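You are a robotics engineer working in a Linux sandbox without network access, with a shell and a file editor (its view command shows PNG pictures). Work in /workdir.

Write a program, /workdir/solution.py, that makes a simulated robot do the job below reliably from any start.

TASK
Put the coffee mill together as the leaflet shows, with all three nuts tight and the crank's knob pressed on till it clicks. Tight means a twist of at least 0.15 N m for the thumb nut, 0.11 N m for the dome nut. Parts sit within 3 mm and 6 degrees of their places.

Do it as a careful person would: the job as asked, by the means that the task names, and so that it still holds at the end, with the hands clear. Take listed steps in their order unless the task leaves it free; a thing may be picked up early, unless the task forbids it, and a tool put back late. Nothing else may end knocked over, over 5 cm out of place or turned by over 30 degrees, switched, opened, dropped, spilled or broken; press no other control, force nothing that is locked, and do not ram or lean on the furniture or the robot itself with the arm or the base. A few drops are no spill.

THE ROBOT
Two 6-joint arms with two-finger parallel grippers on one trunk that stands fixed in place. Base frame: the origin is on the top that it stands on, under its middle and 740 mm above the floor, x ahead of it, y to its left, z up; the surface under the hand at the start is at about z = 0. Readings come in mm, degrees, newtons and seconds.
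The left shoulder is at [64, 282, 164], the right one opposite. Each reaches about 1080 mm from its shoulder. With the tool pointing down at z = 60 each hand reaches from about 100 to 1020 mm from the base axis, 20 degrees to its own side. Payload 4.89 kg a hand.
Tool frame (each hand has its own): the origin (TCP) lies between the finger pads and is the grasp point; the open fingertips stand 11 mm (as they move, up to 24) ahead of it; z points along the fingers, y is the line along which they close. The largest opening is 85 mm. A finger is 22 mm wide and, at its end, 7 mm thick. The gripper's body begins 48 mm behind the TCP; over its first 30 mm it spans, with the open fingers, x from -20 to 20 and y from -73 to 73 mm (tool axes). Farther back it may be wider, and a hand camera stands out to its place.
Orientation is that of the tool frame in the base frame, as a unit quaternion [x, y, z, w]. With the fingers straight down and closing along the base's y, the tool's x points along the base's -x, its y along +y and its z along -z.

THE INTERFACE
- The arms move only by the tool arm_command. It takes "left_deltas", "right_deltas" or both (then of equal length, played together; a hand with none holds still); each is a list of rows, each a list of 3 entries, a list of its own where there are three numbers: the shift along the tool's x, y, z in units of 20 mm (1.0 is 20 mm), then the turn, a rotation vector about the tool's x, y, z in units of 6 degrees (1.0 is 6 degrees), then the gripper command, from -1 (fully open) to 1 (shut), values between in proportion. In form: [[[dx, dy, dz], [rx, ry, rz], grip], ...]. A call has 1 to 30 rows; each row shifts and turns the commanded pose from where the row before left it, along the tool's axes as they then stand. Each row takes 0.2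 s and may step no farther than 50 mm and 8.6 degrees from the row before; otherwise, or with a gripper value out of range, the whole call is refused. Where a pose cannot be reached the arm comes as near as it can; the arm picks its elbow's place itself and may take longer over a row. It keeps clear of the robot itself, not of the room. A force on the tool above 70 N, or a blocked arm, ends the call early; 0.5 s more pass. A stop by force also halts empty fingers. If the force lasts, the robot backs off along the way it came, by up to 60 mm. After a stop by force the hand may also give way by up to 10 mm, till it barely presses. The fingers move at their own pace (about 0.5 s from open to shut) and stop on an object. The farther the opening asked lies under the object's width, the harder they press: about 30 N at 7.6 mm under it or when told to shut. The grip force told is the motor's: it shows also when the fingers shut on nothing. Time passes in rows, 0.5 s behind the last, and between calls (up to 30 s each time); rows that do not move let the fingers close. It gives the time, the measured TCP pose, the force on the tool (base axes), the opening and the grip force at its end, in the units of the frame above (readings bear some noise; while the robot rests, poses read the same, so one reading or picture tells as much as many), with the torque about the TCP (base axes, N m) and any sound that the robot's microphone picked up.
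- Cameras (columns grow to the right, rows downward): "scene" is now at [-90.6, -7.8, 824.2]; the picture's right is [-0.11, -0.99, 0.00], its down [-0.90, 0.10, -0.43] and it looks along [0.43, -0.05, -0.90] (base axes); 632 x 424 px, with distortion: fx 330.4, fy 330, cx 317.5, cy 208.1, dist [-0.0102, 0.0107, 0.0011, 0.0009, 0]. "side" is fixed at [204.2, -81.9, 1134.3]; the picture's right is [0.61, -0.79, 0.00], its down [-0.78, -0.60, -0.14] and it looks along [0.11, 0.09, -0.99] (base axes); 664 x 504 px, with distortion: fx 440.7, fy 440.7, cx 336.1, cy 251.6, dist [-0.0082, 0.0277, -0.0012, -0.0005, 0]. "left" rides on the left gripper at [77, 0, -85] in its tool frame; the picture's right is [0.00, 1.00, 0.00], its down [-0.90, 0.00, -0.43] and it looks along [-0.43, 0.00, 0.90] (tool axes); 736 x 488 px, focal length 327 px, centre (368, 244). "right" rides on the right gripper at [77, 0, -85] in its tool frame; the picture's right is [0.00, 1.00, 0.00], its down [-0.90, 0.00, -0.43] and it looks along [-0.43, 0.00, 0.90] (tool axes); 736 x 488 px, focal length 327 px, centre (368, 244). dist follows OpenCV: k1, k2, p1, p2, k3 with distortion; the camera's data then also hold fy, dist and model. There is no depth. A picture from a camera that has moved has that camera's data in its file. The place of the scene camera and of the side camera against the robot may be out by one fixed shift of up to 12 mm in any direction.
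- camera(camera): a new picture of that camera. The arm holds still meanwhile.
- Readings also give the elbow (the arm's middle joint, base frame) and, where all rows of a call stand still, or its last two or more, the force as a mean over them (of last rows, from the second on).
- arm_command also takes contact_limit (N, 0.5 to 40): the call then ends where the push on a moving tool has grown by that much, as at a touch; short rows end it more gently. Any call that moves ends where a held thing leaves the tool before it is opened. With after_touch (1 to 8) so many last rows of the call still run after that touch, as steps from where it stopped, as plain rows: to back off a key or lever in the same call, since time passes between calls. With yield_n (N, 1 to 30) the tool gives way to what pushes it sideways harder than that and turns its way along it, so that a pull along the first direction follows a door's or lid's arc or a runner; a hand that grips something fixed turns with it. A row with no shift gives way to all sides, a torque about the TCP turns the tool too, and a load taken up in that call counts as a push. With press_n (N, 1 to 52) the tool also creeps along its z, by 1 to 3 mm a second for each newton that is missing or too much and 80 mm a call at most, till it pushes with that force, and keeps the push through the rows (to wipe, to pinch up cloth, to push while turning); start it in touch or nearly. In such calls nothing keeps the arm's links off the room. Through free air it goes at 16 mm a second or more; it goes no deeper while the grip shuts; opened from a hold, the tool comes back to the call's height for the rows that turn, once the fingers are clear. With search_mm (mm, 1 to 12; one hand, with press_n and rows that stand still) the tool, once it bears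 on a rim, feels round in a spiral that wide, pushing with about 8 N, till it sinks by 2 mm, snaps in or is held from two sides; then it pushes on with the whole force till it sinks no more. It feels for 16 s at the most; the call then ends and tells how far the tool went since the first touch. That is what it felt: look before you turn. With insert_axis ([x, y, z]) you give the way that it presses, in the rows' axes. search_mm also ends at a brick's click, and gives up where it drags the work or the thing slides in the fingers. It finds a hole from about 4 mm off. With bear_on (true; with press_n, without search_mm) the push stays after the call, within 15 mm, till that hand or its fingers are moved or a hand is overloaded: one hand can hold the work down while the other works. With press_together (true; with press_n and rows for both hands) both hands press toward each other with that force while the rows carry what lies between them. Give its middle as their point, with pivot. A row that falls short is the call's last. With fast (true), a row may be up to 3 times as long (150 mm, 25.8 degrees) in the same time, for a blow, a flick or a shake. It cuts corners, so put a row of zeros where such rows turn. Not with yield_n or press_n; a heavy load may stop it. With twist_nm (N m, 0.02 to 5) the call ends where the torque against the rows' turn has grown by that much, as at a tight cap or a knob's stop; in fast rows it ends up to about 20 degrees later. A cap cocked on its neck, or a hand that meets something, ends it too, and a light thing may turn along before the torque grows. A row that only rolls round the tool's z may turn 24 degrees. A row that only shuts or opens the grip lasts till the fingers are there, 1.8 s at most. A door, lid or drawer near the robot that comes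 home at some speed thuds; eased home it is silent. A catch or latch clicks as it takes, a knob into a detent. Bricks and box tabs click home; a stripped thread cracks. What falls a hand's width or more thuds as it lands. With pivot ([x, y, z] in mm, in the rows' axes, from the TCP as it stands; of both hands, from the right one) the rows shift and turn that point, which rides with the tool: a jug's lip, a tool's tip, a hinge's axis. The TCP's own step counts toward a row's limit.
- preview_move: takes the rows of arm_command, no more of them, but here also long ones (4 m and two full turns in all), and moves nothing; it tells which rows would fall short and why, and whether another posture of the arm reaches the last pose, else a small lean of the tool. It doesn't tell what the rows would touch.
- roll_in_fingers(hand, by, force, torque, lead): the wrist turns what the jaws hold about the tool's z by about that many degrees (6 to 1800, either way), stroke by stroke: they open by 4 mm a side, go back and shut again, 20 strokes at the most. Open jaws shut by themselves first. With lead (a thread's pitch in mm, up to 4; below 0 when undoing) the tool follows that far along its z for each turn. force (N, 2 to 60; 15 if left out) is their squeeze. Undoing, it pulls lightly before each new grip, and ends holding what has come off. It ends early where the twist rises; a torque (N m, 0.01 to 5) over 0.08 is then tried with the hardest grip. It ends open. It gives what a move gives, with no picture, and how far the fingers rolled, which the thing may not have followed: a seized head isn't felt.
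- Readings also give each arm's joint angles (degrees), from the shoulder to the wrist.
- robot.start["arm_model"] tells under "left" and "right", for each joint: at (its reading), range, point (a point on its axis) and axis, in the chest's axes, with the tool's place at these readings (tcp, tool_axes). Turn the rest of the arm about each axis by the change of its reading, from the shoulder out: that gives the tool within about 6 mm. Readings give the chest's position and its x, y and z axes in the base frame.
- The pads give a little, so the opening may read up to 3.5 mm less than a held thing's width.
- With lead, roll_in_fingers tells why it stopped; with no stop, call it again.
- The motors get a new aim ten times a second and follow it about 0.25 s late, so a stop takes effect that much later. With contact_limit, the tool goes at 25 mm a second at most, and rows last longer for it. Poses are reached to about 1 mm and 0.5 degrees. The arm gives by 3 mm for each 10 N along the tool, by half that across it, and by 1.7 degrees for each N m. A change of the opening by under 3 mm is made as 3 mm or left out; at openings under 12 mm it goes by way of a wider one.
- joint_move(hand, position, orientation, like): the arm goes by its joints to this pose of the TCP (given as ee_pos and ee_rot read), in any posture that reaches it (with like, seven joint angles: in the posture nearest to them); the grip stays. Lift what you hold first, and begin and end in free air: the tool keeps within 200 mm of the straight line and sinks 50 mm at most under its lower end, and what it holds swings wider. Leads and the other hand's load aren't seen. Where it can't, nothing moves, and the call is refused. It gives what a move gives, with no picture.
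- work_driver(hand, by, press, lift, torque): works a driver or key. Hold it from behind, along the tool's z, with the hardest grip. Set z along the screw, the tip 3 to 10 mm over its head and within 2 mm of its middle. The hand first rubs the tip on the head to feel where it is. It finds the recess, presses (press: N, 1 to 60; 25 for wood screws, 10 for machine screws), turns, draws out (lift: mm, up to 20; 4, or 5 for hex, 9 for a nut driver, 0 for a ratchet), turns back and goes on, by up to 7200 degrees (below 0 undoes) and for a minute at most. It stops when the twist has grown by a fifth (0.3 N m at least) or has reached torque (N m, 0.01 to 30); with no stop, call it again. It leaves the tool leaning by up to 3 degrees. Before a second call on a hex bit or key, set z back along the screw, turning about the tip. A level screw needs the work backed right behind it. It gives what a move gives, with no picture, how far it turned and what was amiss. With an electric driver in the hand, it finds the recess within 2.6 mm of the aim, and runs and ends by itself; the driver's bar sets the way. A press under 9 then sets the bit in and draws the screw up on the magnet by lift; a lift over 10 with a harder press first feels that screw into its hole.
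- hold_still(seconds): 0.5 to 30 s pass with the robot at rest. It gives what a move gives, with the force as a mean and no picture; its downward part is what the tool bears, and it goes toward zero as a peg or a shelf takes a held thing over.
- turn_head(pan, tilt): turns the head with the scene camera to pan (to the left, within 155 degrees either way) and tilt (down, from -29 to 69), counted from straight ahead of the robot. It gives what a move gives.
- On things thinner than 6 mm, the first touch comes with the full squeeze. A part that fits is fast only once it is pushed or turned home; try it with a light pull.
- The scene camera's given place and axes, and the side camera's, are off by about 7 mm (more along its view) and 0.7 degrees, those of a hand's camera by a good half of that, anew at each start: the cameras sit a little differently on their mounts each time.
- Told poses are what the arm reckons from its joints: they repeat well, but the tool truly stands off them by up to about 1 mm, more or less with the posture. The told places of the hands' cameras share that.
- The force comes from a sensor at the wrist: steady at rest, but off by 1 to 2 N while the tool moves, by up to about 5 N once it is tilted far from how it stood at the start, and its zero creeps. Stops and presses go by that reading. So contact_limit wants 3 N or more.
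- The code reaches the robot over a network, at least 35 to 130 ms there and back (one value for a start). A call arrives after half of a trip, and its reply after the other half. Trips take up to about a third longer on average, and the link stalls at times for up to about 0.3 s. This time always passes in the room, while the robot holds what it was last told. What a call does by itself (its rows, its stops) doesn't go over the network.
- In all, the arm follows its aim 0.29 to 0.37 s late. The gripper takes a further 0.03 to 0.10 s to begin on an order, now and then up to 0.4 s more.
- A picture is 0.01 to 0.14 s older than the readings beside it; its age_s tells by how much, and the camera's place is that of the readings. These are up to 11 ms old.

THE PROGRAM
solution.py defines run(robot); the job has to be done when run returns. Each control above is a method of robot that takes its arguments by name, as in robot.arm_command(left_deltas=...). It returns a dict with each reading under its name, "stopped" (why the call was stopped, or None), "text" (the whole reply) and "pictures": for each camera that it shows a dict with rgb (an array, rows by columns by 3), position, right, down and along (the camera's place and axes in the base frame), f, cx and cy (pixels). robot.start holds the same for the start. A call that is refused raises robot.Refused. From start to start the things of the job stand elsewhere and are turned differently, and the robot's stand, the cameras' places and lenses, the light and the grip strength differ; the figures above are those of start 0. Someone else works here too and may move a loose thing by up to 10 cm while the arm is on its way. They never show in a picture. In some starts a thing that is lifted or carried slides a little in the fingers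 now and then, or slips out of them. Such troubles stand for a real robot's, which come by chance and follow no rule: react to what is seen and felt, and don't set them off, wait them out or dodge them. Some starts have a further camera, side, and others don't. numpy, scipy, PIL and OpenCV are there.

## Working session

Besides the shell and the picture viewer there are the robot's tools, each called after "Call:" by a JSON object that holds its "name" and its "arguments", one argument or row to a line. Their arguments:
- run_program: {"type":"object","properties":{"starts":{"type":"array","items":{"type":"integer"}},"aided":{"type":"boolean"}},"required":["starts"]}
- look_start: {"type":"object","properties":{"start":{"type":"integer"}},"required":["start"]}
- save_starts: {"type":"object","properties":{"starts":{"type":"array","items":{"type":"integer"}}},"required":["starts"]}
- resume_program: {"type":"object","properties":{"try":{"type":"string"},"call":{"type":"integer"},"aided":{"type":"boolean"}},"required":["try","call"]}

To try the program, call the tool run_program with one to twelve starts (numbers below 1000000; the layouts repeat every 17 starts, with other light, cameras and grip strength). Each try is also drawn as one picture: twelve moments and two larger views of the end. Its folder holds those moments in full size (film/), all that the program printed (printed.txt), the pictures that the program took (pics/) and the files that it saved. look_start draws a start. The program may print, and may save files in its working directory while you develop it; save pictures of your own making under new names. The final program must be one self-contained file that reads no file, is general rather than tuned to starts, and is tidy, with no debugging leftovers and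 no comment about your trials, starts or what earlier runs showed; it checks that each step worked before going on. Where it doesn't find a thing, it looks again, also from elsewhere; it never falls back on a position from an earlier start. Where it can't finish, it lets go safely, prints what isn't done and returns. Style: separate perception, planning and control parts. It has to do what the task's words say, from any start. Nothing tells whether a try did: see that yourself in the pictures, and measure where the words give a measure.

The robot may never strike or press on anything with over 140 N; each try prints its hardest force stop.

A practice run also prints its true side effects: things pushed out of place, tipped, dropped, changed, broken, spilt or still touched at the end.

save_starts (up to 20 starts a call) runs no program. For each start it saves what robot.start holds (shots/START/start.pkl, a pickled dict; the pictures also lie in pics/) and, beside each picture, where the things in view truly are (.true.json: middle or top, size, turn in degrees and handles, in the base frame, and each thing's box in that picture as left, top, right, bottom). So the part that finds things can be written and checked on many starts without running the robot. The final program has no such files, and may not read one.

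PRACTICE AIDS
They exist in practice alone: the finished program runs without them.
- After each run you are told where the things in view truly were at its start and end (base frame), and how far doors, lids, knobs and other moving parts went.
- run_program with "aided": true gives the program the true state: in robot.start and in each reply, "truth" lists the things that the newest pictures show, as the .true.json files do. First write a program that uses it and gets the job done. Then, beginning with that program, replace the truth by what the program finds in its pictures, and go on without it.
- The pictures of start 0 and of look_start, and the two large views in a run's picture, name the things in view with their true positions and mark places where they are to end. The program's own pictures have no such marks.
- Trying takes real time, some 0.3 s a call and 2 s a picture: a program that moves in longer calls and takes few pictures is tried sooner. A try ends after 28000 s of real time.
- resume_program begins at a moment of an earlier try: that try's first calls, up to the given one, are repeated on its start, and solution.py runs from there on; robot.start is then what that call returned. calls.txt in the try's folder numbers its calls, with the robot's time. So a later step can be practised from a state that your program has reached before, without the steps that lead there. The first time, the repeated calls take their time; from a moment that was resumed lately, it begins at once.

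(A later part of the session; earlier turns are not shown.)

```bash
cd /workdir && cat src/50_arm.py src/60_hands.py src/70_job.py
```

```text
# =============================================================================
# Control
# =============================================================================

class Arm:
    """One arm: sends its commands and keeps track of where it was told to be."""

    def __init__(self, robot, hand):
        self.robot, self.hand = robot, hand
        self.kinematics, self.mount = Kinematics(robot.start, hand), Mount()
        self.parking = tool_pose((430, -470 * self.kinematics.side, 380))
        self.read(robot.start)
        self.aim, self.opening, self.grasp = self.pose, 85.0, None

    def read(self, reply):
        reading = {key[len(self.hand) + 1:]: value for key, value in reply.items() if key.startswith(self.hand)}
        self.pose = shift(*reading["ee_pos"])
        self.pose[:3, :3] = Rotation.from_quat(reading["ee_rot"]).as_matrix()
        self.force, self.moment = np.array(reading["contact_force"]), np.array(reading["moment"])
        self.gap, self.joints = reading["finger_gap"], np.delete(reading["joint angles"], 2)
        self.stopped, self.text = reply.get("stopped"), reply.get("text", "")

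    @property
    def parked(self):
        return np.linalg.norm(self.aim[:3, 3] - self.parking[:3, 3]) < 10

    def play(self, poses, **options):
        """Runs the tool through these poses; tells whether it got to the last."""
        for first in range(0, len(poses), 30):
            rows = []
            for pose in poses[first:first + 30]:
                step, self.aim = untwist(inverse(self.aim) @ pose), pose
                rows.append([list(step[:3] / 20), list(step[3:] / 6), float(1 - self.opening / 42.5)])
            self.read(self.robot.arm_command(**{self.hand + "_deltas": rows}, **options))
            miss = untwist(inverse(self.aim) @ self.pose)
            slack = 1 + np.abs(rows[-1][:2]).max()
            if self.stopped or np.linalg.norm(miss[:3]) > 3.5 * slack or np.linalg.norm(miss[3:]) > 2.5 * slack:
                self.aim = self.pose
                return False
        return True

    def move(self, pose, step=40.0):
        return self.play(between(self.aim, pose, step) + [pose])

    def feel(self, *poses, force=5.0, step=5.0):
        """Moves slowly through the poses and stops at a touch; tells whether it got to the last.

        The tool rests a little off its aim; the same offset is taken out of the new aims.
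        """
        lag = self.aim[:3, 3] - self.pose[:3, 3]
        stops = [self.aim] + [shift(*lag) @ pose for pose in poses]
        return self.play([pose for a, b in zip(stops, stops[1:]) for pose in between(a, b, step)], contact_limit=force)

    def press(self, force, direction=(0, 0, -1), rows=2, **options):
        """Stands still but for pushing along a direction of the base frame."""
        axis = [float(value) for value in self.aim[:3, :3].T @ direction]
        self.play([self.aim] * rows, press_n=force, insert_axis=axis, **options)
        self.aim = self.pose

    def jaws(self, opening):
        self.opening = float(np.clip(opening, 0, 85))
        self.play([self.aim])

    def roll(self, degrees, **options):
        self.read(self.robot.roll_in_fingers(hand=self.hand, by=degrees, **options))
        self.aim, self.opening = self.pose, float(np.clip(self.gap, 0, 85))

    def look(self):
        picture = Picture(self.robot.camera(camera=self.hand)["pictures"][self.hand], self.mount, self.gap)
        self.pose = picture.tool
        return picture


class Lost(StepFailed):
    """A part is not where it was thought to be."""


class Workshop:
    """Both arms and what is known of the table; moves, takes and sets down parts."""

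    def __init__(self, robot):
        self.robot, self.arms = robot, [Arm(robot, hand) for hand in HANDS]
        self.things, self.reserved, self.fixed, self.depth = [], [], Room.mast(), 610.0

    def one(self, kind):
        return next(thing for thing in self.things if thing.kind is kind)

    def other(self, arm):
        return self.arms[arm is self.arms[0]]

    def load(self, arm):
        return next((thing for thing in self.things if thing.holder is arm), None)

    def mill(self):
        """The case and all that is fitted to it."""
        case = self.one(CASE)
        return [case] + [thing for thing in self.things if thing.holder is case]

    def scenery(self, without=()):
        return [(thing.kind.solid, thing.pose) for thing in self.things if thing not in without]

    def room(self, without=(), extra=()):
        standing = [thing for thing in self.things if thing not in without and thing.holder not in self.arms]
        return Room(self.fixed, standing + list(extra), self.depth)

    def reaches(self, room):
        """For each arm, what it can reach while the other is parked."""
        parked = {arm: arm.kinematics.links(arm.kinematics.solve(arm.parking)) for arm in self.arms}
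        return {arm: Reach(arm.kinematics, parked[self.other(arm)], room) for arm in self.arms}

    # -- moving ---------------------------------------------------------------

    def travel(self, arm, pose, opening=None, alone=True):
        """Takes the tool to `pose` over everything on the table; if `alone`, the other arm is parked first."""
        other, load = self.other(arm), self.load(arm)
        if alone and not other.parked:
            self.travel(other, other.parking, alone=False)
        skin = Gripper.skin(round(max(arm.gap, opening or 0)))[::2]
        if load:
            skin = np.vstack([skin, apply(load.local, load.kind.solid.skin[::len(load.kind.solid.skin) // 300])])
        legs = Reach(arm.kinematics, other.kinematics.links(other.joints), self.room()).route(arm.aim, pose, skin)
        if legs is None:
            raise StepFailed(f"the {arm.hand} arm has no clear way to {pose[:3, 3].round()}")
        if opening is not None and abs(opening - arm.opening) > 1:
            if legs[0][-1][2, 3] > arm.aim[2, 3] + 2:
                arm.play(legs.pop(0))
            arm.opening = opening
        if not arm.play([pose for leg in legs for pose in leg + leg[-1:]] + [pose]):
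            self.check_hold(arm)
            raise StepFailed(f"the {arm.hand} arm stopped on its way: {arm.stopped or 'it fell short'}")
        self.check_hold(arm)

    def check_hold(self, arm):
        load = self.load(arm)
        if load and arm.gap < max(arm.grasp.width - 6, 0.25 * arm.grasp.width):
            load.hand_to(None)
            raise Lost(f"the {load.kind.name} slipped out of the fingers")

    # -- measuring ------------------------------------------------------------

    def spot(self, thing, pictures, within=8.0):
        """Measures a thing that stands on the table, with all that is fitted to it; tells whether it was seen."""
        group = [thing] + [part for part in self.things if part.holder is thing]
        members = [(part.kind.solid, part.pose) for part in group]
        turns = bool(thing.kind.period) or abs(thing.pose[2, 2]) < 0.95
        span = np.arange(-within, within + 0.1, 1.0)
        match = Match(members, thing.footing, pictures, self.scenery(group))
        match.scan(span, span, 0, 0, 0, np.linspace(-0.8, 0.8, 7) * within if turns else 0)
        match.refine((2, 2, 0.5 if thing.kind is CASE else 0.15, 0, 0, 2 * turns)).rate()
        seen = match.support > 0.35 and match.share > 0.1
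        if seen:
            thing.local = match.pose
        return seen

    def gauge(self, arm, picture):
        """Measures how the part sits in the fingers; tells whether it was seen there."""
        load = self.load(arm)
        members, frame = [(load.kind.solid, load.pose)], arm.pose @ shift(*arm.grasp.middle)
        spin = bool(load.kind.period)
        span = np.arange(-3, 3.1, 0.5)
        firm = Match(members, frame, [picture]).scan(span, 0, 0, 0, 0, 0, blur=1.0)
        firm.refine((1, 0.2, 0.15, 0.2, 0.2, 0.3 * spin), (3, 2, 2, 1.5)).rate()
        slid = Match(members, frame, [picture])
        slid.scan(3 * span, 0, np.arange(-3, 12.1, 1.0), 0, np.arange(-16, 16.1, 2.0), 0)
        slid.refine((1.5, 0.3, 1.5, 1.0, 2.0, 0.5 * spin)).rate()
        match = slid if slid.support > firm.support + 0.08 else firm
        if match.support > 0.3:
            load.hand_to(arm, match.pose)
        return match.support > 0.3

    # -- taking and setting down ----------------------------------------------

    def take(self, thing, plan):
        """Grips the thing as planned, after a last look at it."""
        arm, grasp = plan.arm, plan.grasp
        thing.local = plan.source
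        tool = thing.pose @ grasp.tool
        top = apply(thing.pose, thing.kind.solid.skin)[:, 2].max()
        above = raised(tool, np.clip(top + 45 - tool[2, 3], 40, 80))
        self.travel(arm, above, grasp.opening)
        if not self.spot(thing, [arm.look()]):
            raise Lost(f"the {thing.kind.name} is no longer in its place")
        tool = thing.pose @ grasp.tool
        above = raised(tool, above[2, 3] - tool[2, 3])
        arm.feel(above, tool, force=8.0)
        if arm.pose[2, 3] > tool[2, 3] + 2.0:
            arm.move(above)
            raise Lost(f"the fingers met something on their way down to the {thing.kind.name}")
        arm.jaws(0)
        if not max(grasp.width - 4, 0.25 * grasp.width) < arm.gap < grasp.width + 2:
            gap = arm.gap
            arm.jaws(grasp.opening)
            arm.move(above)
            raise Lost(f"the fingers closed to {gap:.1f} mm on the {thing.kind.name}")
        off = apply(inverse(arm.pose), tool[:3, 3])
        thing.holder, thing.local, arm.grasp = arm, shift(off[0], 0, off[2]) @ inverse(grasp.tool), grasp

    def release(self, arm, holder=None, pose=None):
        self.load(arm).hand_to(holder, pose)
        arm.jaws(arm.grasp.opening)

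    def set_down(self, arm, goal):
        """Stands what the arm holds on the table."""
        thing = self.load(arm)
        self.travel(arm, raised(goal, 25) @ inverse(thing.local))
        self.gauge(arm, arm.look())
        arm.feel(raised(goal, 12) @ inverse(thing.local), raised(goal, -2) @ inverse(thing.local),
                 force=8.0 if thing.kind is CASE else 4.0)
        height = thing.pose[2, 3] - goal[2, 3]
        self.release(arm, None, goal)
        if height > 6:
            raise Lost(f"the {thing.kind.name} came down on something")

    def carry(self, thing, plan):
        self.take(thing, plan)
        self.set_down(plan.arm, plan.goal)

    # -- fetching -------------------------------------------------------------

    def errand(self, thing, without=(), extra=()):
        """Planning for one part, as if the things in `without` were gone and those in `extra` were there."""
        room = self.room([thing, *without], extra)
        spare = self.room([thing, *without], [*extra, *self.reserved])
        return Errand(thing, room, spare, self.reaches(room), self.one(CASE).pose[:2, 3])

    def make_room(self, thing):
        """Moves away a neighbour that keeps the hands from the thing."""
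        loose = [part for part in self.things if part.holder is None and part is not thing and part.kind is not CASE]
        loose.sort(key=lambda part: np.linalg.norm(part.pose[:2, 3] - thing.pose[:2, 3]))
        for count in range(1, 4):
            if self.errand(thing, loose[:count]).within_reach():
                for part in reversed(loose[:count]):
                    plan = self.errand(part).aside()
                    if plan is not None:
                        return self.carry(part, plan)
        raise StepFailed(f"no hand can get at the {thing.kind.name}")

    def move_aside(self, thing):
        for _ in range(4):
            plan = self.errand(thing).aside()
            if plan is not None:
                return self.carry(thing, plan)
            self.make_room(thing)
        raise StepFailed(f"there is no free spot for the {thing.kind.name}")

    def fetch(self, thing, grasps, places, way):
        """Takes the thing so that it can be brought to one of the places at the mill, by other spots if need be."""
        for attempt in range(6):
            errand = self.errand(thing)
            target = Stop(places, self.room([thing] + self.mill()), errand.reaches, way)
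            if not any(target.holds(grasp) for grasp in grasps):
                break
            plan = cheapest_transfer(errand.here, target, grasps) if thing.upright else None
            relay = errand.relay(target, grasps) if plan is None or plan.cost - plan.grasp.cost > 5 + attempt else None
            if relay is not None:
                self.carry(thing, relay)
            elif plan is not None:
                self.take(thing, plan)
                return plan
            else:
                self.make_room(thing)
        raise StepFailed(f"no hand can bring the {thing.kind.name} to its place")


class Seat(typing.NamedTuple):
    """Where a part goes: its poses in the case's frame, the grasps for it and the heights at which it is checked."""
    poses: list
    grasps: list
    looks: tuple = ()


def spun(pose, angles=range(0, 360, 15)):
    return [pose @ turn("z", angle) for angle in angles]


SEATS = {
    DRAWER: Seat([shift(0, -18, 15)], [Grasp(wall.turned(), -20, 0, 2) for wall in DRAWER.pinches[:2]]),
    SHAFT: Seat(spun(shift(z=62)), [Grasp(SHAFT.pinches[0])], (34,)),
    RING: Seat(spun(shift(z=79.5), (0, 180)), [Grasp(RING.pinches[0], -21, 0, -9)], (112, 20)),
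    HOPPER: Seat(spun(shift(z=86.5), (-20, 0, 20, 160, 180, 200)), [Grasp(p) for p in HOPPER.pinches], (106, 26)),
    BRIDGE: Seat(spun(shift(z=130), (0, 180)), [Grasp(BRIDGE.pinches[0])], (60, 24)),
    THUMB_NUT: Seat(spun(shift(55, 0, 139)), [Grasp(THUMB_NUT.pinches[0])], (22,)),
    BUSH: Seat(spun(shift(z=139)), [Grasp(BUSH.pinches[0])], (50,)),
    WHEEL: Seat(spun(shift(z=148)), [Grasp(WHEEL.pinches[0])], (42,)),
    CRANK: Seat([flat_pose(0, 0, 90, 156)], [Grasp(CRANK.pinches[0]), Grasp(CRANK.pinches[0].turned())], (34,)),
    DOME_NUT: Seat(spun(shift(z=168)), [Grasp(DOME_NUT.pinches[0])], (22,)),
    KNOB: Seat(spun(shift(0, 85, 166)), [Grasp(KNOB.pinches[0])], (28,)),
}


def drawer_lane(case_pose):
    """Where the drawer is held before the case, and the shifts that the hand makes from there."""
    steps = [(0, 65, 0), (44, -20, 50), (-44, -20, 50), (44, 55, 0), (-44, 55, 0)]
    return [(case_pose @ shift(0, -138, 16), 0.0)], [case_pose[:3, :3] @ step for step in steps]


class Assembly(Workshop):
    """The leaflet's steps."""

    def calibrate(self):
        """Learns how each hand's camera sits, from the case seen at three turns of the wrist."""
        case = self.one(CASE)
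        for arm in self.arms:
            middle = arm.kinematics.solve(tool_pose((*case.pose[:2, 3], 210)))
            pictures = []
            for spin in (-70, 0, 70):
                self.travel(arm, arm.kinematics.frames(np.r_[middle[:5], spin])[5])
                pictures.append(arm.look())
            calibrate_on_fingers(pictures)
            self.spot(case, pictures)
            pose = calibrate_on_solid(pictures, CASE.solid, case.pose, self.scenery([case]))
            case.local = flat_pose(*pose[:2, 3], yaw_of(pose), pose[2, 3])

    def choose_stand(self):
        """A pose for the case at which the mill can be built, and the parts that have to make way first."""
        case = self.one(CASE)
        loose = [thing for thing in self.things if thing is not case]
        movable = functools.cache(lambda thing: self.errand(thing, loose).within_reach())
        for pose, in_the_way in itertools.islice(stands(case, loose, self.room(self.things)), 600):
            room = self.room(in_the_way + [case, self.one(DRAWER)])
            reaches = self.reaches(room)
            works = [Stop([(pose @ place, 0.0) for place in SEATS[kind].poses[::3]], room, reaches)
                     .holds(SEATS[kind].grasps[0]) for kind in (RING, THUMB_NUT, KNOB)]
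            if any(sum(min(hold[0] for hold in holds) < 1.5 for holds in work.values()) < 2 for work in works):
                continue
            places, way = drawer_lane(pose)
            lane = Stop(places, room, reaches, way)
            if not any(hold[0] < 1.5 for grasp in SEATS[DRAWER].grasps
                       for holds in lane.holds(grasp).values() for hold in holds):
                continue
            mill = [Thing(CASE, pose)] + [Thing(kind, pose @ SEATS[kind].poses[0]) for kind in (HOPPER, CRANK)]
            in_the_way += [thing for thing in loose if thing not in in_the_way
                           and np.linalg.norm(thing.pose[:2, 3] - pose[:2, 3]) < 190
                           and not self.errand(thing, self.things, mill).within_reach()]
            if all(map(movable, in_the_way)) and (np.allclose(pose, case.footing) or self.case_move(pose, in_the_way)):
                return pose, in_the_way
        raise StepFailed("there is no place for the case with room for the drawer before it")

    def case_move(self, pose, without=()):
        errand = self.errand(self.one(CASE), without)
        return cheapest_transfer(errand.here, errand.stop([(pose, 0.0)]), CASE.grasps[:12])

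    def place_case(self):
        """Step 1: the case, standing where both hands reach it and with a free lane before its opening."""
        case = self.one(CASE)
        pose, in_the_way = self.choose_stand()
        self.reserved = [Thing(CASE, pose), Thing(DRAWER, pose @ shift(y=-138))]
        for thing in in_the_way:
            self.move_aside(thing)
        if not np.allclose(pose, case.footing):
            plan = self.case_move(pose)
            if plan is None:
                raise StepFailed("no hand can move the case")
            self.carry(case, plan)
            self.inspect(plan.arm)

    def inspect(self, arm):
        """Measures the mill from above."""
        case = self.one(CASE)
        self.travel(arm, tool_pose((*case.pose[:2, 3], 225), tool_yaw(arm.aim)))
        picture = arm.look()
        self.spot(case, [picture])
        return picture

    def fit_drawer(self):
        """Step 2: the drawer is slid half way in by its side wall, then pushed home by its knob."""
        case, drawer, seat = self.one(CASE), self.one(DRAWER), SEATS[DRAWER]
        arm = self.fetch(drawer, seat.grasps, *drawer_lane(case.pose)).arm

        def at(y, z):
            return case.pose @ shift(0, y, z) @ inverse(drawer.local)

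        self.travel(arm, at(-140, 22))
        picture = arm.look()
        self.gauge(arm, picture)
        self.spot(case, [picture], 2)
        arm.feel(at(-140, 16), at(-135, 16))
        arm.feel(at(-132, 16), at(-76, 16), force=7.0)
        arm.look()
        self.release(arm)
        upright = (inverse(case.pose) @ arm.aim) * [1, 1, 1, 0] + shift() * [0, 0, 0, 1]
        pusher = [case.pose @ shift(0, y, 33) @ upright @ shift(z=-Gripper.tip(0)) for y in (-161, -92)]
        self.travel(arm, pusher[0], 0)
        arm.look()
        arm.feel(pusher[1], force=8.0)
        drawer.hand_to(case, case.pose @ seat.poses[0])
        arm.move(shift(*case.pose[:3, :3] @ (0, -45, 45)) @ arm.aim)
        self.spot(case, [arm.look()])
        self.reserved = []

    def offer(self, thing, seat):
        """Brings the part over its seat and lowers it till it meets something; returns the arm and the seat's pose."""
        case = self.one(CASE)
        plan = self.fetch(thing, seat.grasps, [(case.pose @ pose, 0.0) for pose in seat.poses], [(0, 0, seat.looks[0])])
        arm, place = plan.arm, inverse(case.pose) @ plan.goal

        def at(height):
            return raised(case.pose @ place, height) @ inverse(thing.local)

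        self.travel(arm, at(seat.looks[0]))
        for upper, lower in zip(seat.looks, seat.looks[1:] + (-8,)):
            picture = arm.look()
            self.gauge(arm, picture)
            self.spot(case, [picture], 3)
            if not arm.feel(at(upper - 3), at(lower), force=4.0):
                break
        return arm, place

    def standoff(self, thing, place):
        """How far the part is above its seat."""
        return (inverse(self.one(CASE).pose @ place) @ thing.pose)[2, 3]

    def fit(self, thing):
        case = self.one(CASE)
        arm, place = self.offer(thing, SEATS[thing.kind])
        if self.standoff(thing, place) > 2.5:
            arm.look()
            arm.press(10, search_mm=3)
            self.standoff(thing, place)
        arm.look()
        self.release(arm, case, case.pose @ place)
        arm.move(raised(arm.aim, 60))
        self.spot(case, [arm.look()], 3)

    def screw_on(self, thing, seat, torque):
        case = self.one(CASE)
        arm, place = self.offer(thing, seat)
        self.standoff(thing, place)
        arm.look()
        for _ in range(3):
            arm.roll(1800, force=15, torque=torque, lead=1.0)
            self.standoff(thing, place)
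            arm.look()
            if "twist" in arm.text or "tight" in arm.text:
                break
        thing.hand_to(case, case.pose @ place)
        arm.move(raised(arm.aim, 60))
        self.spot(case, [arm.look()])

    def fit_knob(self):
        case, knob = self.one(CASE), self.one(KNOB)
        arm, place = self.offer(knob, SEATS[KNOB])
        self.standoff(knob, place)
        arm.look()
        for force in (10, 20, 30):
            arm.press(force, rows=4)
            self.standoff(knob, place)
        arm.look()
        self.release(arm, case, case.pose @ place)
        arm.move(raised(arm.aim, 60))
        self.spot(case, [arm.look()])
```

```bash
cd /workdir && cat dev/hooks.py dev/exp4.py dev/fake.py dev/allfake.sh dev/lg.sh dev/ev.py dev/sub.py dev/common.py
```

```text
# ---------------------------------------------------------------- DEV ONLY
import pickle, time, base64, re, traceback
NAMES={'coffee mill case':CASE,'grounds drawer':DRAWER,'burr shaft':SHAFT,'ring burr':RING,'copper hopper':HOPPER,'mill bridge':BRIDGE,'nylon bush':BUSH,'setting wheel':WHEEL,'mill crank':CRANK,'thumb nut':THUMB_NUT,'dome nut':DOME_NUT,'crank knob':KNOB}
class Dev:
    calls=0; sup=[]; pics=0; events=[]; shop=None; t=0.0; lines=[]; last=None; truth=None; cpu=time.process_time()
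def log(*a):
    s=' '.join(str(x) for x in a); open('log.txt','a').write(f'[{Dev.calls} {Dev.t:.0f}s] {s}\n')
def fmt(v,n=1): return '('+' '.join(f'{x:.{n}f}' for x in np.ravel(v))+')'
class Spy:
    def __init__(s,robot,start=None): s._r=robot; s.start=start or robot.start; s.Refused=robot.Refused
    def __getattr__(s,k):
        f=getattr(s._r,k)
        def call(**kw):
            r=f(**kw); Dev.calls+=1; Dev.t=r.get('time_s',Dev.t)
            if 'truth' in r and k=='camera': Dev.truth=r['truth']
            if k=='camera': log('camera',kw['camera']); return r
            if k=='preview_move': log('preview',r['text'][:150]); return r
            h=kw.get('hand') or ('left' if 'left_deltas' in kw else 'right'); o={a:(fmt(b,2) if isinstance(b,list) else b) for a,b in kw.items() if 'deltas' not in a and a!='hand'}
            extra=[l for l in r['text'].split('\n') if l.strip() and not re.match(r'(time_s|left_|right_|chest|head pan|(left|right) joints allow|.*joints allow a turn)',l)]
            log(k[:4],h[0],len(kw.get(h+'_deltas',[])),o or '','pos',fmt(r[h+'_ee_pos']),'F',fmt(r[h+'_contact_force']),'M',fmt(r[h+'_moment'],2),'gap',r[h+'_finger_gap'],'|',' / '.join(extra)[:420])
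            return r
        return call
def state(shop):
    hold=lambda t:None if t.holder is None else t.holder.hand if isinstance(t.holder,Arm) else 'case'
    return [(t.kind.name,hold(t),t.local.copy()) for t in shop.things]
def restore_things(shop,st):
    K={k.name:k for k in KINDS}; shop.things=[Thing(K[n],l.copy()) for n,h,l in st]
    for t,(n,h,l) in zip(shop.things,st): t.holder=None if h is None else shop.one(CASE) if h=='case' else shop.arms[HANDS.index(h)]
def checkpoint(shop,tag):
    d=dict(call=Dev.calls,things=state(shop),arms=[(a.aim,a.opening,a.mount.error) for a in shop.arms],model={k:shop.robot.start[k] for k in('arm_model','chest position')},depth=shop.depth,fixed=cv2.imencode('.png',shop.fixed.astype(np.uint16))[1],extra={k:v for k,v in vars(shop).items() if isinstance(v,(int,float,bool,str,np.ndarray)) and k not in('fixed',)})
    pickle.dump(d,open(f'ck_{tag}.pkl','wb')); log('CHECKPOINT',tag)
def resume(cls,robot,blob):
    d=pickle.loads(base64.b64decode(blob)); shop=cls(Spy(robot,{**robot.start,**d['model']})); restore_things(shop,d['things']); Dev.calls=d['call']
    for a,(aim,o,m) in zip(shop.arms,d['arms']): a.aim,a.opening,a.mount.error=aim,o,m
    vars(shop).update(d['extra']); shop.fixed=cv2.imdecode(d['fixed'],-1).astype(np.float32); Dev.shop=shop; return shop
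_look=Arm.look
def look(arm):
    flush(); p=_look(arm); Dev.last=(p,Dev.calls)
    Dev.events.append(dict(call=Dev.calls,hand=arm.hand,gap=p.gap,mount=arm.mount.error.copy(),before=state(Dev.shop),tools=[a.pose for a in Dev.shop.arms],middle=getattr(arm.grasp,'middle',None),truth=Dev.truth)); return p
Arm.look=look
def flush():
    if Dev.last is not None:
        Dev.events[-1].update(after=state(Dev.shop),mount=Dev.last[0].mount.error.copy()); Dev.last=None; pickle.dump(Dev.events,open('events.pkl','wb'))
_play=Arm.play
def play(arm,poses,**o): flush(); return _play(arm,poses,**o)
Arm.play=play
def _wrap_measure(name):
    f=getattr(Workshop,name)
    def g(shop,first,*a,**k):
        t=first if isinstance(first,Thing) else shop.load(first); before=t.local.copy(); Dev.sup=[]; r=f(shop,first,*a,**k)
        d=untwist(t.local@inverse(before)); d[:3]=t.local[:3,3]-before[:3,3]
        log('   ',name,t.kind.name,r,'change',fmt(d,2),'at',fmt(t.pose[:3,3]),'sup',*[f'{a:.2f}/{b:.2f}' for a,b in Dev.sup]); return r
    setattr(Workshop,name,g)
_rate=Match.rate
def rate(m): _rate(m); Dev.sup.append((m.support,m.share)); return m
Match.rate=rate
for _n in ('spot','gauge'): _wrap_measure(_n)
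def from_truth(truth):
    things=[]
    for t in truth:
        k=NAMES.get(t['name'])
        if k is None: continue
        x,y,_=t['centre']; P=flat_pose(x,y,t['yaw'])
        if k is CRANK: P=P@shift(-41.5)
        if t['tilt']>45: P=P@shift(-k.solid.middle[2])@k.rests[1]
        things.append(Thing(k,P))
    return things


def _wrap_plan():
    f=Workshop.take
    def g(s,thing,p):
        log('TAKE',thing.kind.name,f'{p.arm.hand} cost {p.cost:.1f} lean {p.grasp.lean} touch {p.grasp.touch:.1f} yaw {tool_yaw(p.source@p.grasp.tool):.0f}>{tool_yaw(p.goal@p.grasp.tool):.0f} from {fmt(p.source[:3,3],0)} to {fmt(p.goal[:3,3],0)} cpu {time.process_time()-Dev.cpu:.0f}'); return f(s,thing,p)
    Workshop.take=g
    h=Assembly.standoff
    def k(s,t,p): r=h(s,t,p); log('    STANDOFF',t.kind.name,round(r,1)); return r
    Assembly.standoff=k
_wrap_plan()
def fixed_from_truth(truth):
    mask=np.zeros(Room.CHART.shape,np.uint8)
    for t in truth:
        if t['name'] in NAMES or t['size'][0]>600 or t['size'][1]>600: continue
        P=flat_pose(*t['centre'][:2],t['yaw']); q=apply(inverse(P),np.dstack([Room.CHART.places,np.zeros(Room.CHART.shape)]))
        mask|=(abs(q[...,0])<t['size'][0]/2)&(abs(q[...,1])<t['size'][1]/2)
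    d=cv2.distanceTransform(mask,cv2.DIST_L2,3)*1.5
    return (mask*np.minimum(50+1.8*d,280)).astype(np.float32)
def begin(shop):
    for arm in shop.arms: arm.move(tool_pose((450,-300*arm.kinematics.side,max(330,arm.pose[2,3]))))
def run(robot):
    shop=Dev.shop=Assembly(Spy(robot)); shop.things=from_truth(robot.start["truth"]); shop.depth=max(610,max(t.pose[0,3] for t in shop.things)+75)
    shop.fixed=np.maximum(shop.fixed,fixed_from_truth(robot.start['truth']))
    try:
        begin(shop); shop.calibrate(); checkpoint(shop,'cal')
        shop.place_case(); checkpoint(shop,'case'); shop.fit_drawer(); checkpoint(shop,'drawer')
        for kind in (SHAFT,RING,HOPPER,BRIDGE):
            shop.fit(shop.one(kind)); checkpoint(shop,kind.name.split()[-1] if kind is not RING else 'ring')
        for k,t in enumerate([t for t in shop.things if t.kind is THUMB_NUT]):
            shop.screw_on(t,SEATS[THUMB_NUT]._replace(poses=spun(shift(55-110*k,0,139))),0.22); checkpoint(shop,f'nut{k}')
        for kind in (BUSH,WHEEL,CRANK): shop.fit(shop.one(kind)); checkpoint(shop,kind.name.split()[-1])
        shop.screw_on(shop.one(DOME_NUT),SEATS[DOME_NUT],0.16); checkpoint(shop,'dome'); shop.fit_knob()
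        print('ok',Dev.t)
    except Exception as e: log(traceback.format_exc()); print(repr(e))
    flush()
FAKE=False
# kinematic stand-in for the robot: checks planning and control flow offline
import pickle,sys,time,os
exec(compile(open('/workdir/solution.py').read(),'solution.py','exec'))
import glob,json
def truth_of(st):
    T={}
    for f in glob.glob(f'/workdir/shots/{st%17}/pics/*.true.json'):
        for t in json.load(open(f))['things']: T[(t['name'],tuple(t['centre']))]=t
    T=list(T.values())
    if st==10: T.append(dict(name='setting wheel',centre=[270,-330,4],yaw=0,tilt=0))
    if st==7: [t for t in T if t['name']=='burr shaft'][0]['yaw']=2
    if st==15: T.append(dict(name='crank knob',centre=[250,-400,15],yaw=10,tilt=80))
    return T
class Fake:
    Refused=RuntimeError
    def __init__(s,st):
        s.start=pickle.load(open(f'/workdir/shots/{st}/start.pkl','rb')); s.start['truth']=truth_of(st); s.t=0; s.gap={h:85.2 for h in HANDS}; s.pose={}; s.kin={h:Kinematics(s.start,h) for h in HANDS}
        for h in HANDS: s.pose[h]=shift(*s.start[h+'_ee_pos']); s.pose[h][:3,:3]=Rotation.from_quat(s.start[h+'_ee_rot']).as_matrix()
    def reply(s,stopped=None):
        r=dict(time_s=s.t,stopped=stopped,text='')
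        for h in HANDS:
            q=s.kin[h].solve(s.pose[h]); assert q is not None,('no ik',h,s.pose[h])
            r.update({h+'_ee_pos':s.pose[h][:3,3],h+'_ee_rot':Rotation.from_matrix(s.pose[h][:3,:3]).as_quat(),h+'_contact_force':[0,0,0],h+'_moment':[0,0,0],h+'_finger_gap':s.gap[h],h+'_joint angles':np.insert(q,2,0)})
        return r
    def arm_command(s,**kw):
        for h in HANDS:
            rows=kw.get(h+'_deltas',[]); assert len(rows)<=30
            for d,r,g in rows:
                assert np.linalg.norm(d)*20<=50 and np.linalg.norm(r)*6<=(24 if abs(r[0])+abs(r[1])+np.linalg.norm(d)<1e-6 else 8.6) and -1<=g<=1,(d,r,g)
                s.pose[h]=s.pose[h]@twist(np.r_[np.array(d)*20,np.array(r)*6]); s.t+=0.2/(1+('left_deltas' in kw and 'right_deltas' in kw)); s.gap[h]=(1-g)*42.5
                assert s.kin[h].solve(s.pose[h]) is not None,('no ik on way',h,s.pose[h])
                if g==1: s.gap[h]=s.width
        s.t+=0.75; return s.reply()
    def roll_in_fingers(s,hand,**kw): s.t+=30; s.gap[hand]+=8; return {**s.reply(),'text':'twist'}
    def camera(s,camera):
        C=s.pose[camera]@Gripper.CAMERA; s.t+=0.65
        return dict(pictures={camera:dict(rgb=np.zeros((488,736,3),np.uint8),f=327.2,cx=368,cy=244,position=C[:3,3],right=C[:3,0],down=C[:3,1],along=C[:3,2])})
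def fake_run(st):
    r=Fake(st); Dev.calls=0; Dev.events=[]; open('log.txt','a').write(f'=========== {st}\n')
    def take(s,thing,plan): r.width=plan.grasp.width; return _take(s,thing,plan)
    Workshop.take=take; t0=time.time(); print(st,end=' '); run(r); print('   cpu',round(time.time()-t0))
_take=Workshop.take; FAKE=True
Workshop.spot=lambda s,*a,**k:True; Workshop.gauge=lambda s,*a,**k:None
calibrate_on_fingers=lambda p:None; calibrate_on_solid=lambda p,s,pose,o:pose
checkpoint=lambda *a:None
if __name__=='__main__':
    D='/tmp/fk'+os.environ.get('K',''); os.makedirs(D,exist_ok=True); os.chdir(D); open('log.txt','w')
    for st in (map(int,sys.argv[1:]) if sys.argv[1:] else range(17)): fake_run(st)
#!/bin/bash
cd /workdir; export OMP_NUM_THREADS=1
K=2 timeout 560 python3 dev/fake.py 9 10 11 12 13 14 15 16 > /tmp/o2.txt 2>&1 &
timeout 560 python3 dev/fake.py 0 1 2 3 4 5 6 7 8 | paste - -; wait; cat /tmp/o2.txt | paste - -
#!/bin/bash
# lg.sh run start from to : compact log
grep -vE "camera|Traceback|File |\^\^|~~|^    [a-z]" runs/$1_start$2/log.txt | awk -v a=$3 -v b=$4 '{n=substr($1,2)+0; if(n>=a&&n<=b) print}' | sed -e "s/ M ([^)]*)//; s/ True//; s/-0.00/0/g; s/0.00/0/g; s/.contact_limit./cl/; s/stopped in row/ROW/; s/(right hand)//; s/(left hand)//; s/the force on the tool changed by as much.*/touch/; s/arm_ //; s/ | *$//" | cut -c1-${5:-190}
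# ev.py run start call[:kinds] ... -> v/e.png ; overlays of the program's belief after each look
exec(open('dev/common.py').read())
K={k.name:k for k in KINDS}
def load_events(run,st):
    D=f'runs/{run}_start{st}'; ev=pickle.load(open(D+'/events.pkl','rb'))
    files=sorted(f for f in glob.glob(D+'/pics/*.png') if not os.path.basename(f).startswith('000') and ('left' in f or 'right' in f))
    files=files[-len(ev):]
    for e,f in zip(ev,files): e['file']=f
    return {e['call']:e for e in ev}
def picture(e):
    m=Mount(); m.error=e['mount']; return loadpic(e['file'],m,e['gap'])
def placed(e,which='after'):
    st=e[which]; p=picture(e); tools=dict(zip(HANDS,e['tools'])); tools[e['hand']]=p.tool
    cs=[(h,l) for n,h,l in st if n=='case']; case=None if not cs else cs[0][1] if cs[0][0] is None else tools[cs[0][0]]@cs[0][1]
    return [(K[n],l if h is None else (case if h=='case' else tools[h])@l,h) for n,h,l in st]
def draw(p,items,scale=2,crop=None,color=(0,255,0),every=2):
    im=cv2.resize(p.rgb,None,fx=scale,fy=scale,interpolation=cv2.INTER_CUBIC)[...,::-1].copy()
    for k,(S,P) in enumerate(items):
        s=Sighting(p,S,P,items[:k]+items[k+1:])
        if len(s.points):
            for u in ((p.pixels(apply(P,s.points))+0.5)*scale-0.5)[::every]: cv2.circle(im,(int(round(u[0])),int(round(u[1]))),1,color,-1)
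    if crop: x,y,w,h=[int(c*scale) for c in crop]; im=im[y:y+h,x:x+w]
    return im
if __name__=='__main__':
    ims=[]; crop=eval(os.environ.get('CROP','None')); W,H=(736,488) if crop is None else (int(crop[2]*600/crop[3]),600) if len(sys.argv)<5 else (int(crop[2]*450/crop[3]),450)
    for a in sys.argv[1:]:
        run,st,c=a.split(':')[:3]; e=load_events(run,st)[int(c)]; p=picture(e)
        im=draw(p,[] if a.endswith(':n') else [(k.solid,P) for k,P,h in placed(e,'before' if a.endswith(':b') else 'after')],3 if crop else 2,crop)
        cv2.putText(im,a,(10,40),0,1.2,(0,255,255),2); ims.append(im)
    sheet(ims,min(len(ims),int(os.environ.get('COLS',2))),W,H,'v/e.png')
def sub(f,*pairs):
    s=open(f).read()
    for a,b in zip(pairs[::2],pairs[1::2]):
        assert a in s,(f,a); s=s.replace(a,b)
    open(f,'w').write(s)
def between(f,a,b,new):
    s=open(f).read(); i=s.index(a); j=len(s) if b is None else s.index(b,i+1); open(f,'w').write(s[:i]+new+s[j:])
import sys,pickle,json,glob,time,os
exec(open('dev/meas.py').read())
for f in sorted(glob.glob('src/[1-4]*.py')):
    if '10_' not in f: exec(compile(open(f).read(),f,'exec'))
from PIL import Image
def loadpic(png,mount,gap=85.2):
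    d=json.load(open(png[:-4]+'.json')); d['rgb']=np.array(Image.open(png).convert('RGB')); return Picture(d,mount,gap)
def truth(st):
    T={}
    for f in glob.glob(f'shots/{st%17}/pics/*.true.json'):
        for t in json.load(open(f))['things']: T[(t['name'],tuple(t['centre']))]=t
    return list(T.values())
```

```bash
cd /workdir && ls runs/012_start1 runs/012_start5 | head -60; grep -n CHECKPOINT runs/012_start1/log.txt runs/012_start5/log.txt; bash dev/lg.sh 012 1 0 75 200 | tail -40
```

```text
runs/012_start1:
calls.txt
ck_bridge.pkl
ck_bush.pkl
ck_cal.pkl
ck_case.pkl
ck_crank.pkl
ck_dome.pkl
ck_drawer.pkl
ck_hopper.pkl
ck_nut0.pkl
ck_nut1.pkl
ck_ring.pkl
ck_shaft.pkl
ck_wheel.pkl
events.pkl
film
film.png
log.txt
pics
printed.txt
solution.py

runs/012_start5:
calls.txt
ck_bridge.pkl
ck_bush.pkl
ck_cal.pkl
ck_case.pkl
ck_crank.pkl
ck_drawer.pkl
ck_hopper.pkl
ck_nut0.pkl
ck_nut1.pkl
ck_ring.pkl
ck_shaft.pkl
ck_wheel.pkl
events.pkl
film
film.png
log.txt
pics
printed.txt
solution.py
runs/012_start1/log.txt:19:[16 42s] CHECKPOINT cal
runs/012_start1/log.txt:31:[24 64s] CHECKPOINT case
runs/012_start1/log.txt:55:[42 96s] CHECKPOINT drawer
runs/012_start1/log.txt:74:[54 117s] CHECKPOINT shaft
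runs/012_start1/log.txt:96:[67 140s] CHECKPOINT ring
runs/012_start1/log.txt:119:[81 163s] CHECKPOINT hopper
runs/012_start1/log.txt:142:[95 184s] CHECKPOINT bridge
runs/012_start1/log.txt:168:[111 359s] CHECKPOINT nut0
runs/012_start1/log.txt:194:[127 403s] CHECKPOINT nut1
runs/012_start1/log.txt:213:[139 429s] CHECKPOINT bush
runs/012_start1/log.txt:243:[159 470s] CHECKPOINT wheel
runs/012_start1/log.txt:276:[181 524s] CHECKPOINT crank
runs/012_start1/log.txt:303:[198 736s] CHECKPOINT dome
runs/012_start5/log.txt:19:[16 44s] CHECKPOINT cal
runs/012_start5/log.txt:46:[35 85s] CHECKPOINT case
runs/012_start5/log.txt:69:[52 120s] CHECKPOINT drawer
runs/012_start5/log.txt:88:[64 145s] CHECKPOINT shaft
runs/012_start5/log.txt:110:[77 169s] CHECKPOINT ring
runs/012_start5/log.txt:133:[91 192s] CHECKPOINT hopper
runs/012_start5/log.txt:155:[105 217s] CHECKPOINT bridge
runs/012_start5/log.txt:181:[121 275s] CHECKPOINT nut0
runs/012_start5/log.txt:207:[137 448s] CHECKPOINT nut1
runs/012_start5/log.txt:225:[148 469s] CHECKPOINT bush
runs/012_start5/log.txt:243:[159 488s] CHECKPOINT wheel
runs/012_start5/log.txt:264:[172 524s] CHECKPOINT crank
[46 106s] r 14 {cl: 8.0} pos (328.7 -272.0 95.5) F (-0.1 0.1 -0.3) gap 34.1
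[47 108s] r 1  pos (328.8 -272.0 95.7) F (-0.7 0.5 0.5) gap 12.1
[48 112s] r 15  pos (333.5 -73.0 191.3) F (0.1 0.4 -1.2) gap 12.1
[49 112s]     gauge burr shaft change (1.12 0.22 -0.02 -0.11 0.10 0) at (332.8 -73.4 96.2) sup 0.65/0.84 0.65/0.83
[49 112s]     spot case change (1.01 0.13 -0.63 0 0 -0.07) at (334.8 -72.2 -0.3) sup 0.79/0.73
[50 114s] r 9 {cl: 4.0} pos (334.8 -71.2 157.5) F (0.0 -0.1 1.1) gap 12.1 | ROW 9 : touch
[50 114s]     STANDOFF burr shaft 0.1
[52 116s] r 1  pos (334.7 -71.2 157.5) F (0.1 0.3 0.4) gap 34.1
[53 117s] r 3  pos (334.9 -71.4 217.4) F (0.3 0.0 -0.7) gap 34.1
[54 117s]     spot case change (0.15 0.08 0.04 0 0 -0.02) at (335.0 -72.2 -0.3) sup 0.72/0.95
[54 117s] CHECKPOINT shaft
[54 117s] TAKE ring burr right cost 2.3 lean -21 touch 7.2 yaw 75>83 from (405 -225 0) to (335 -72 79) cpu 15
[55 122s] r 12  pos (407.1 -215.1 70.1) F (0.7 0.5 -0.4) gap 71.9
[56 122s]     spot ring burr change (-0.27 1.08 -0.26 0 0 0) at (405.1 -223.6 -0.3) sup 0.80/1.00
[57 124s] r 10 {cl: 8.0} pos (407.8 -213.4 29.9) F (0.2 0.9 -0.8) gap 71.9
[58 126s] r 1  pos (407.8 -213.3 29.9) F (0.1 0.5 0.5) gap 53.9
[59 130s] r 14  pos (336.3 -61.9 221.1) F (0.8 1.0 -2.3) gap 53.9
[60 130s]     gauge ring burr change (0.28 -0.06 0.23 0 -0.02 0) at (335.3 -72.7 191.5) sup 0.79/0.96 0.82/0.95
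[60 130s]     spot case change (0.23 -0.37 -0.34 0 0 -0.18) at (335.2 -72.5 -0.6) sup 0.62/0.46
[61 135s] r 19 {cl: 4.0} pos (336.4 -60.7 128.5) F (-0.1 0.8 -2.3) gap 53.9
[62 135s]     gauge ring burr change (0.23 -0.04 0.12 -0.05 0.12 0) at (335.2 -71.8 98.8) sup 0.64/0.96 0.65/0.95
[62 135s]     spot case change (-0.71 0.19 0.27 0 0 0.37) at (334.5 -72.3 -0.3) sup 0.74/0.71
[63 137s] r 6 {cl: 4.0} pos (335.6 -61.7 109.8) F (0.5 1.1 -2.2) gap 53.9 | ROW 6 : touch
[63 137s]     STANDOFF ring burr 0.4
[65 138s] r 1  pos (335.6 -61.7 110.0) F (0.6 1.2 -0.3) gap 72.5
[66 140s] r 3  pos (335.2 -62.1 169.7) F (0.7 0.5 -0.7) gap 72.5
[67 140s]     spot case change (0.25 -0.39 0.03 0 0 -0.15) at (334.7 -72.7 -0.3) sup 0.72/0.90
[67 140s] CHECKPOINT ring
[67 140s] TAKE hopper right cost 1.0 lean 0.0 touch 15.0 yaw 17>83 from (524 -351 0) to (335 -73 86) cpu 16
[68 141s] r 2  pos (335.1 -61.9 228.6) F (0.6 0.4 -0.4) gap 72.5
[69 145s] r 16  pos (510.2 -305.1 88.2) F (0.8 1.0 0.0) gap 22.3
[70 145s]     spot hopper change (1.02 -0.06 0.37 0 0 0) at (525.0 -351.1 0.4) sup 0.84/0.92
[71 148s] r 9 {cl: 8.0} pos (511.2 -305.3 47.9) F (0.8 1.5 0.1) gap 22.3
[72 149s] r 1  pos (511.2 -305.2 48.2) F (0.9 1.7 0.6) gap 5.3
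[73 154s] r 19  pos (287.5 -67.1 240.4) F (0.5 0.8 -1.0) gap 4.7
[74 154s]     gauge hopper change (-1.15 0.68 1.53 -0.06 -1.45 0) at (334.8 -71.7 191.4) sup 0.60/0.71 0.70/0.71
[74 154s]     spot case change (0.84 0.82 -0.49 0 0 -0.06) at (335.6 -71.9 -0.8) sup 0.67/0.82
[75 158s] r 17 {cl: 4.0} pos (288.3 -65.6 160.4) F (0.7 0.8 -0.9) gap 4.7
<run_path>.StepFailed: the right arm stopped on its way: ROW 18 : the arm was blocked (hand on something outside); the commanded pose is now the measured one
```

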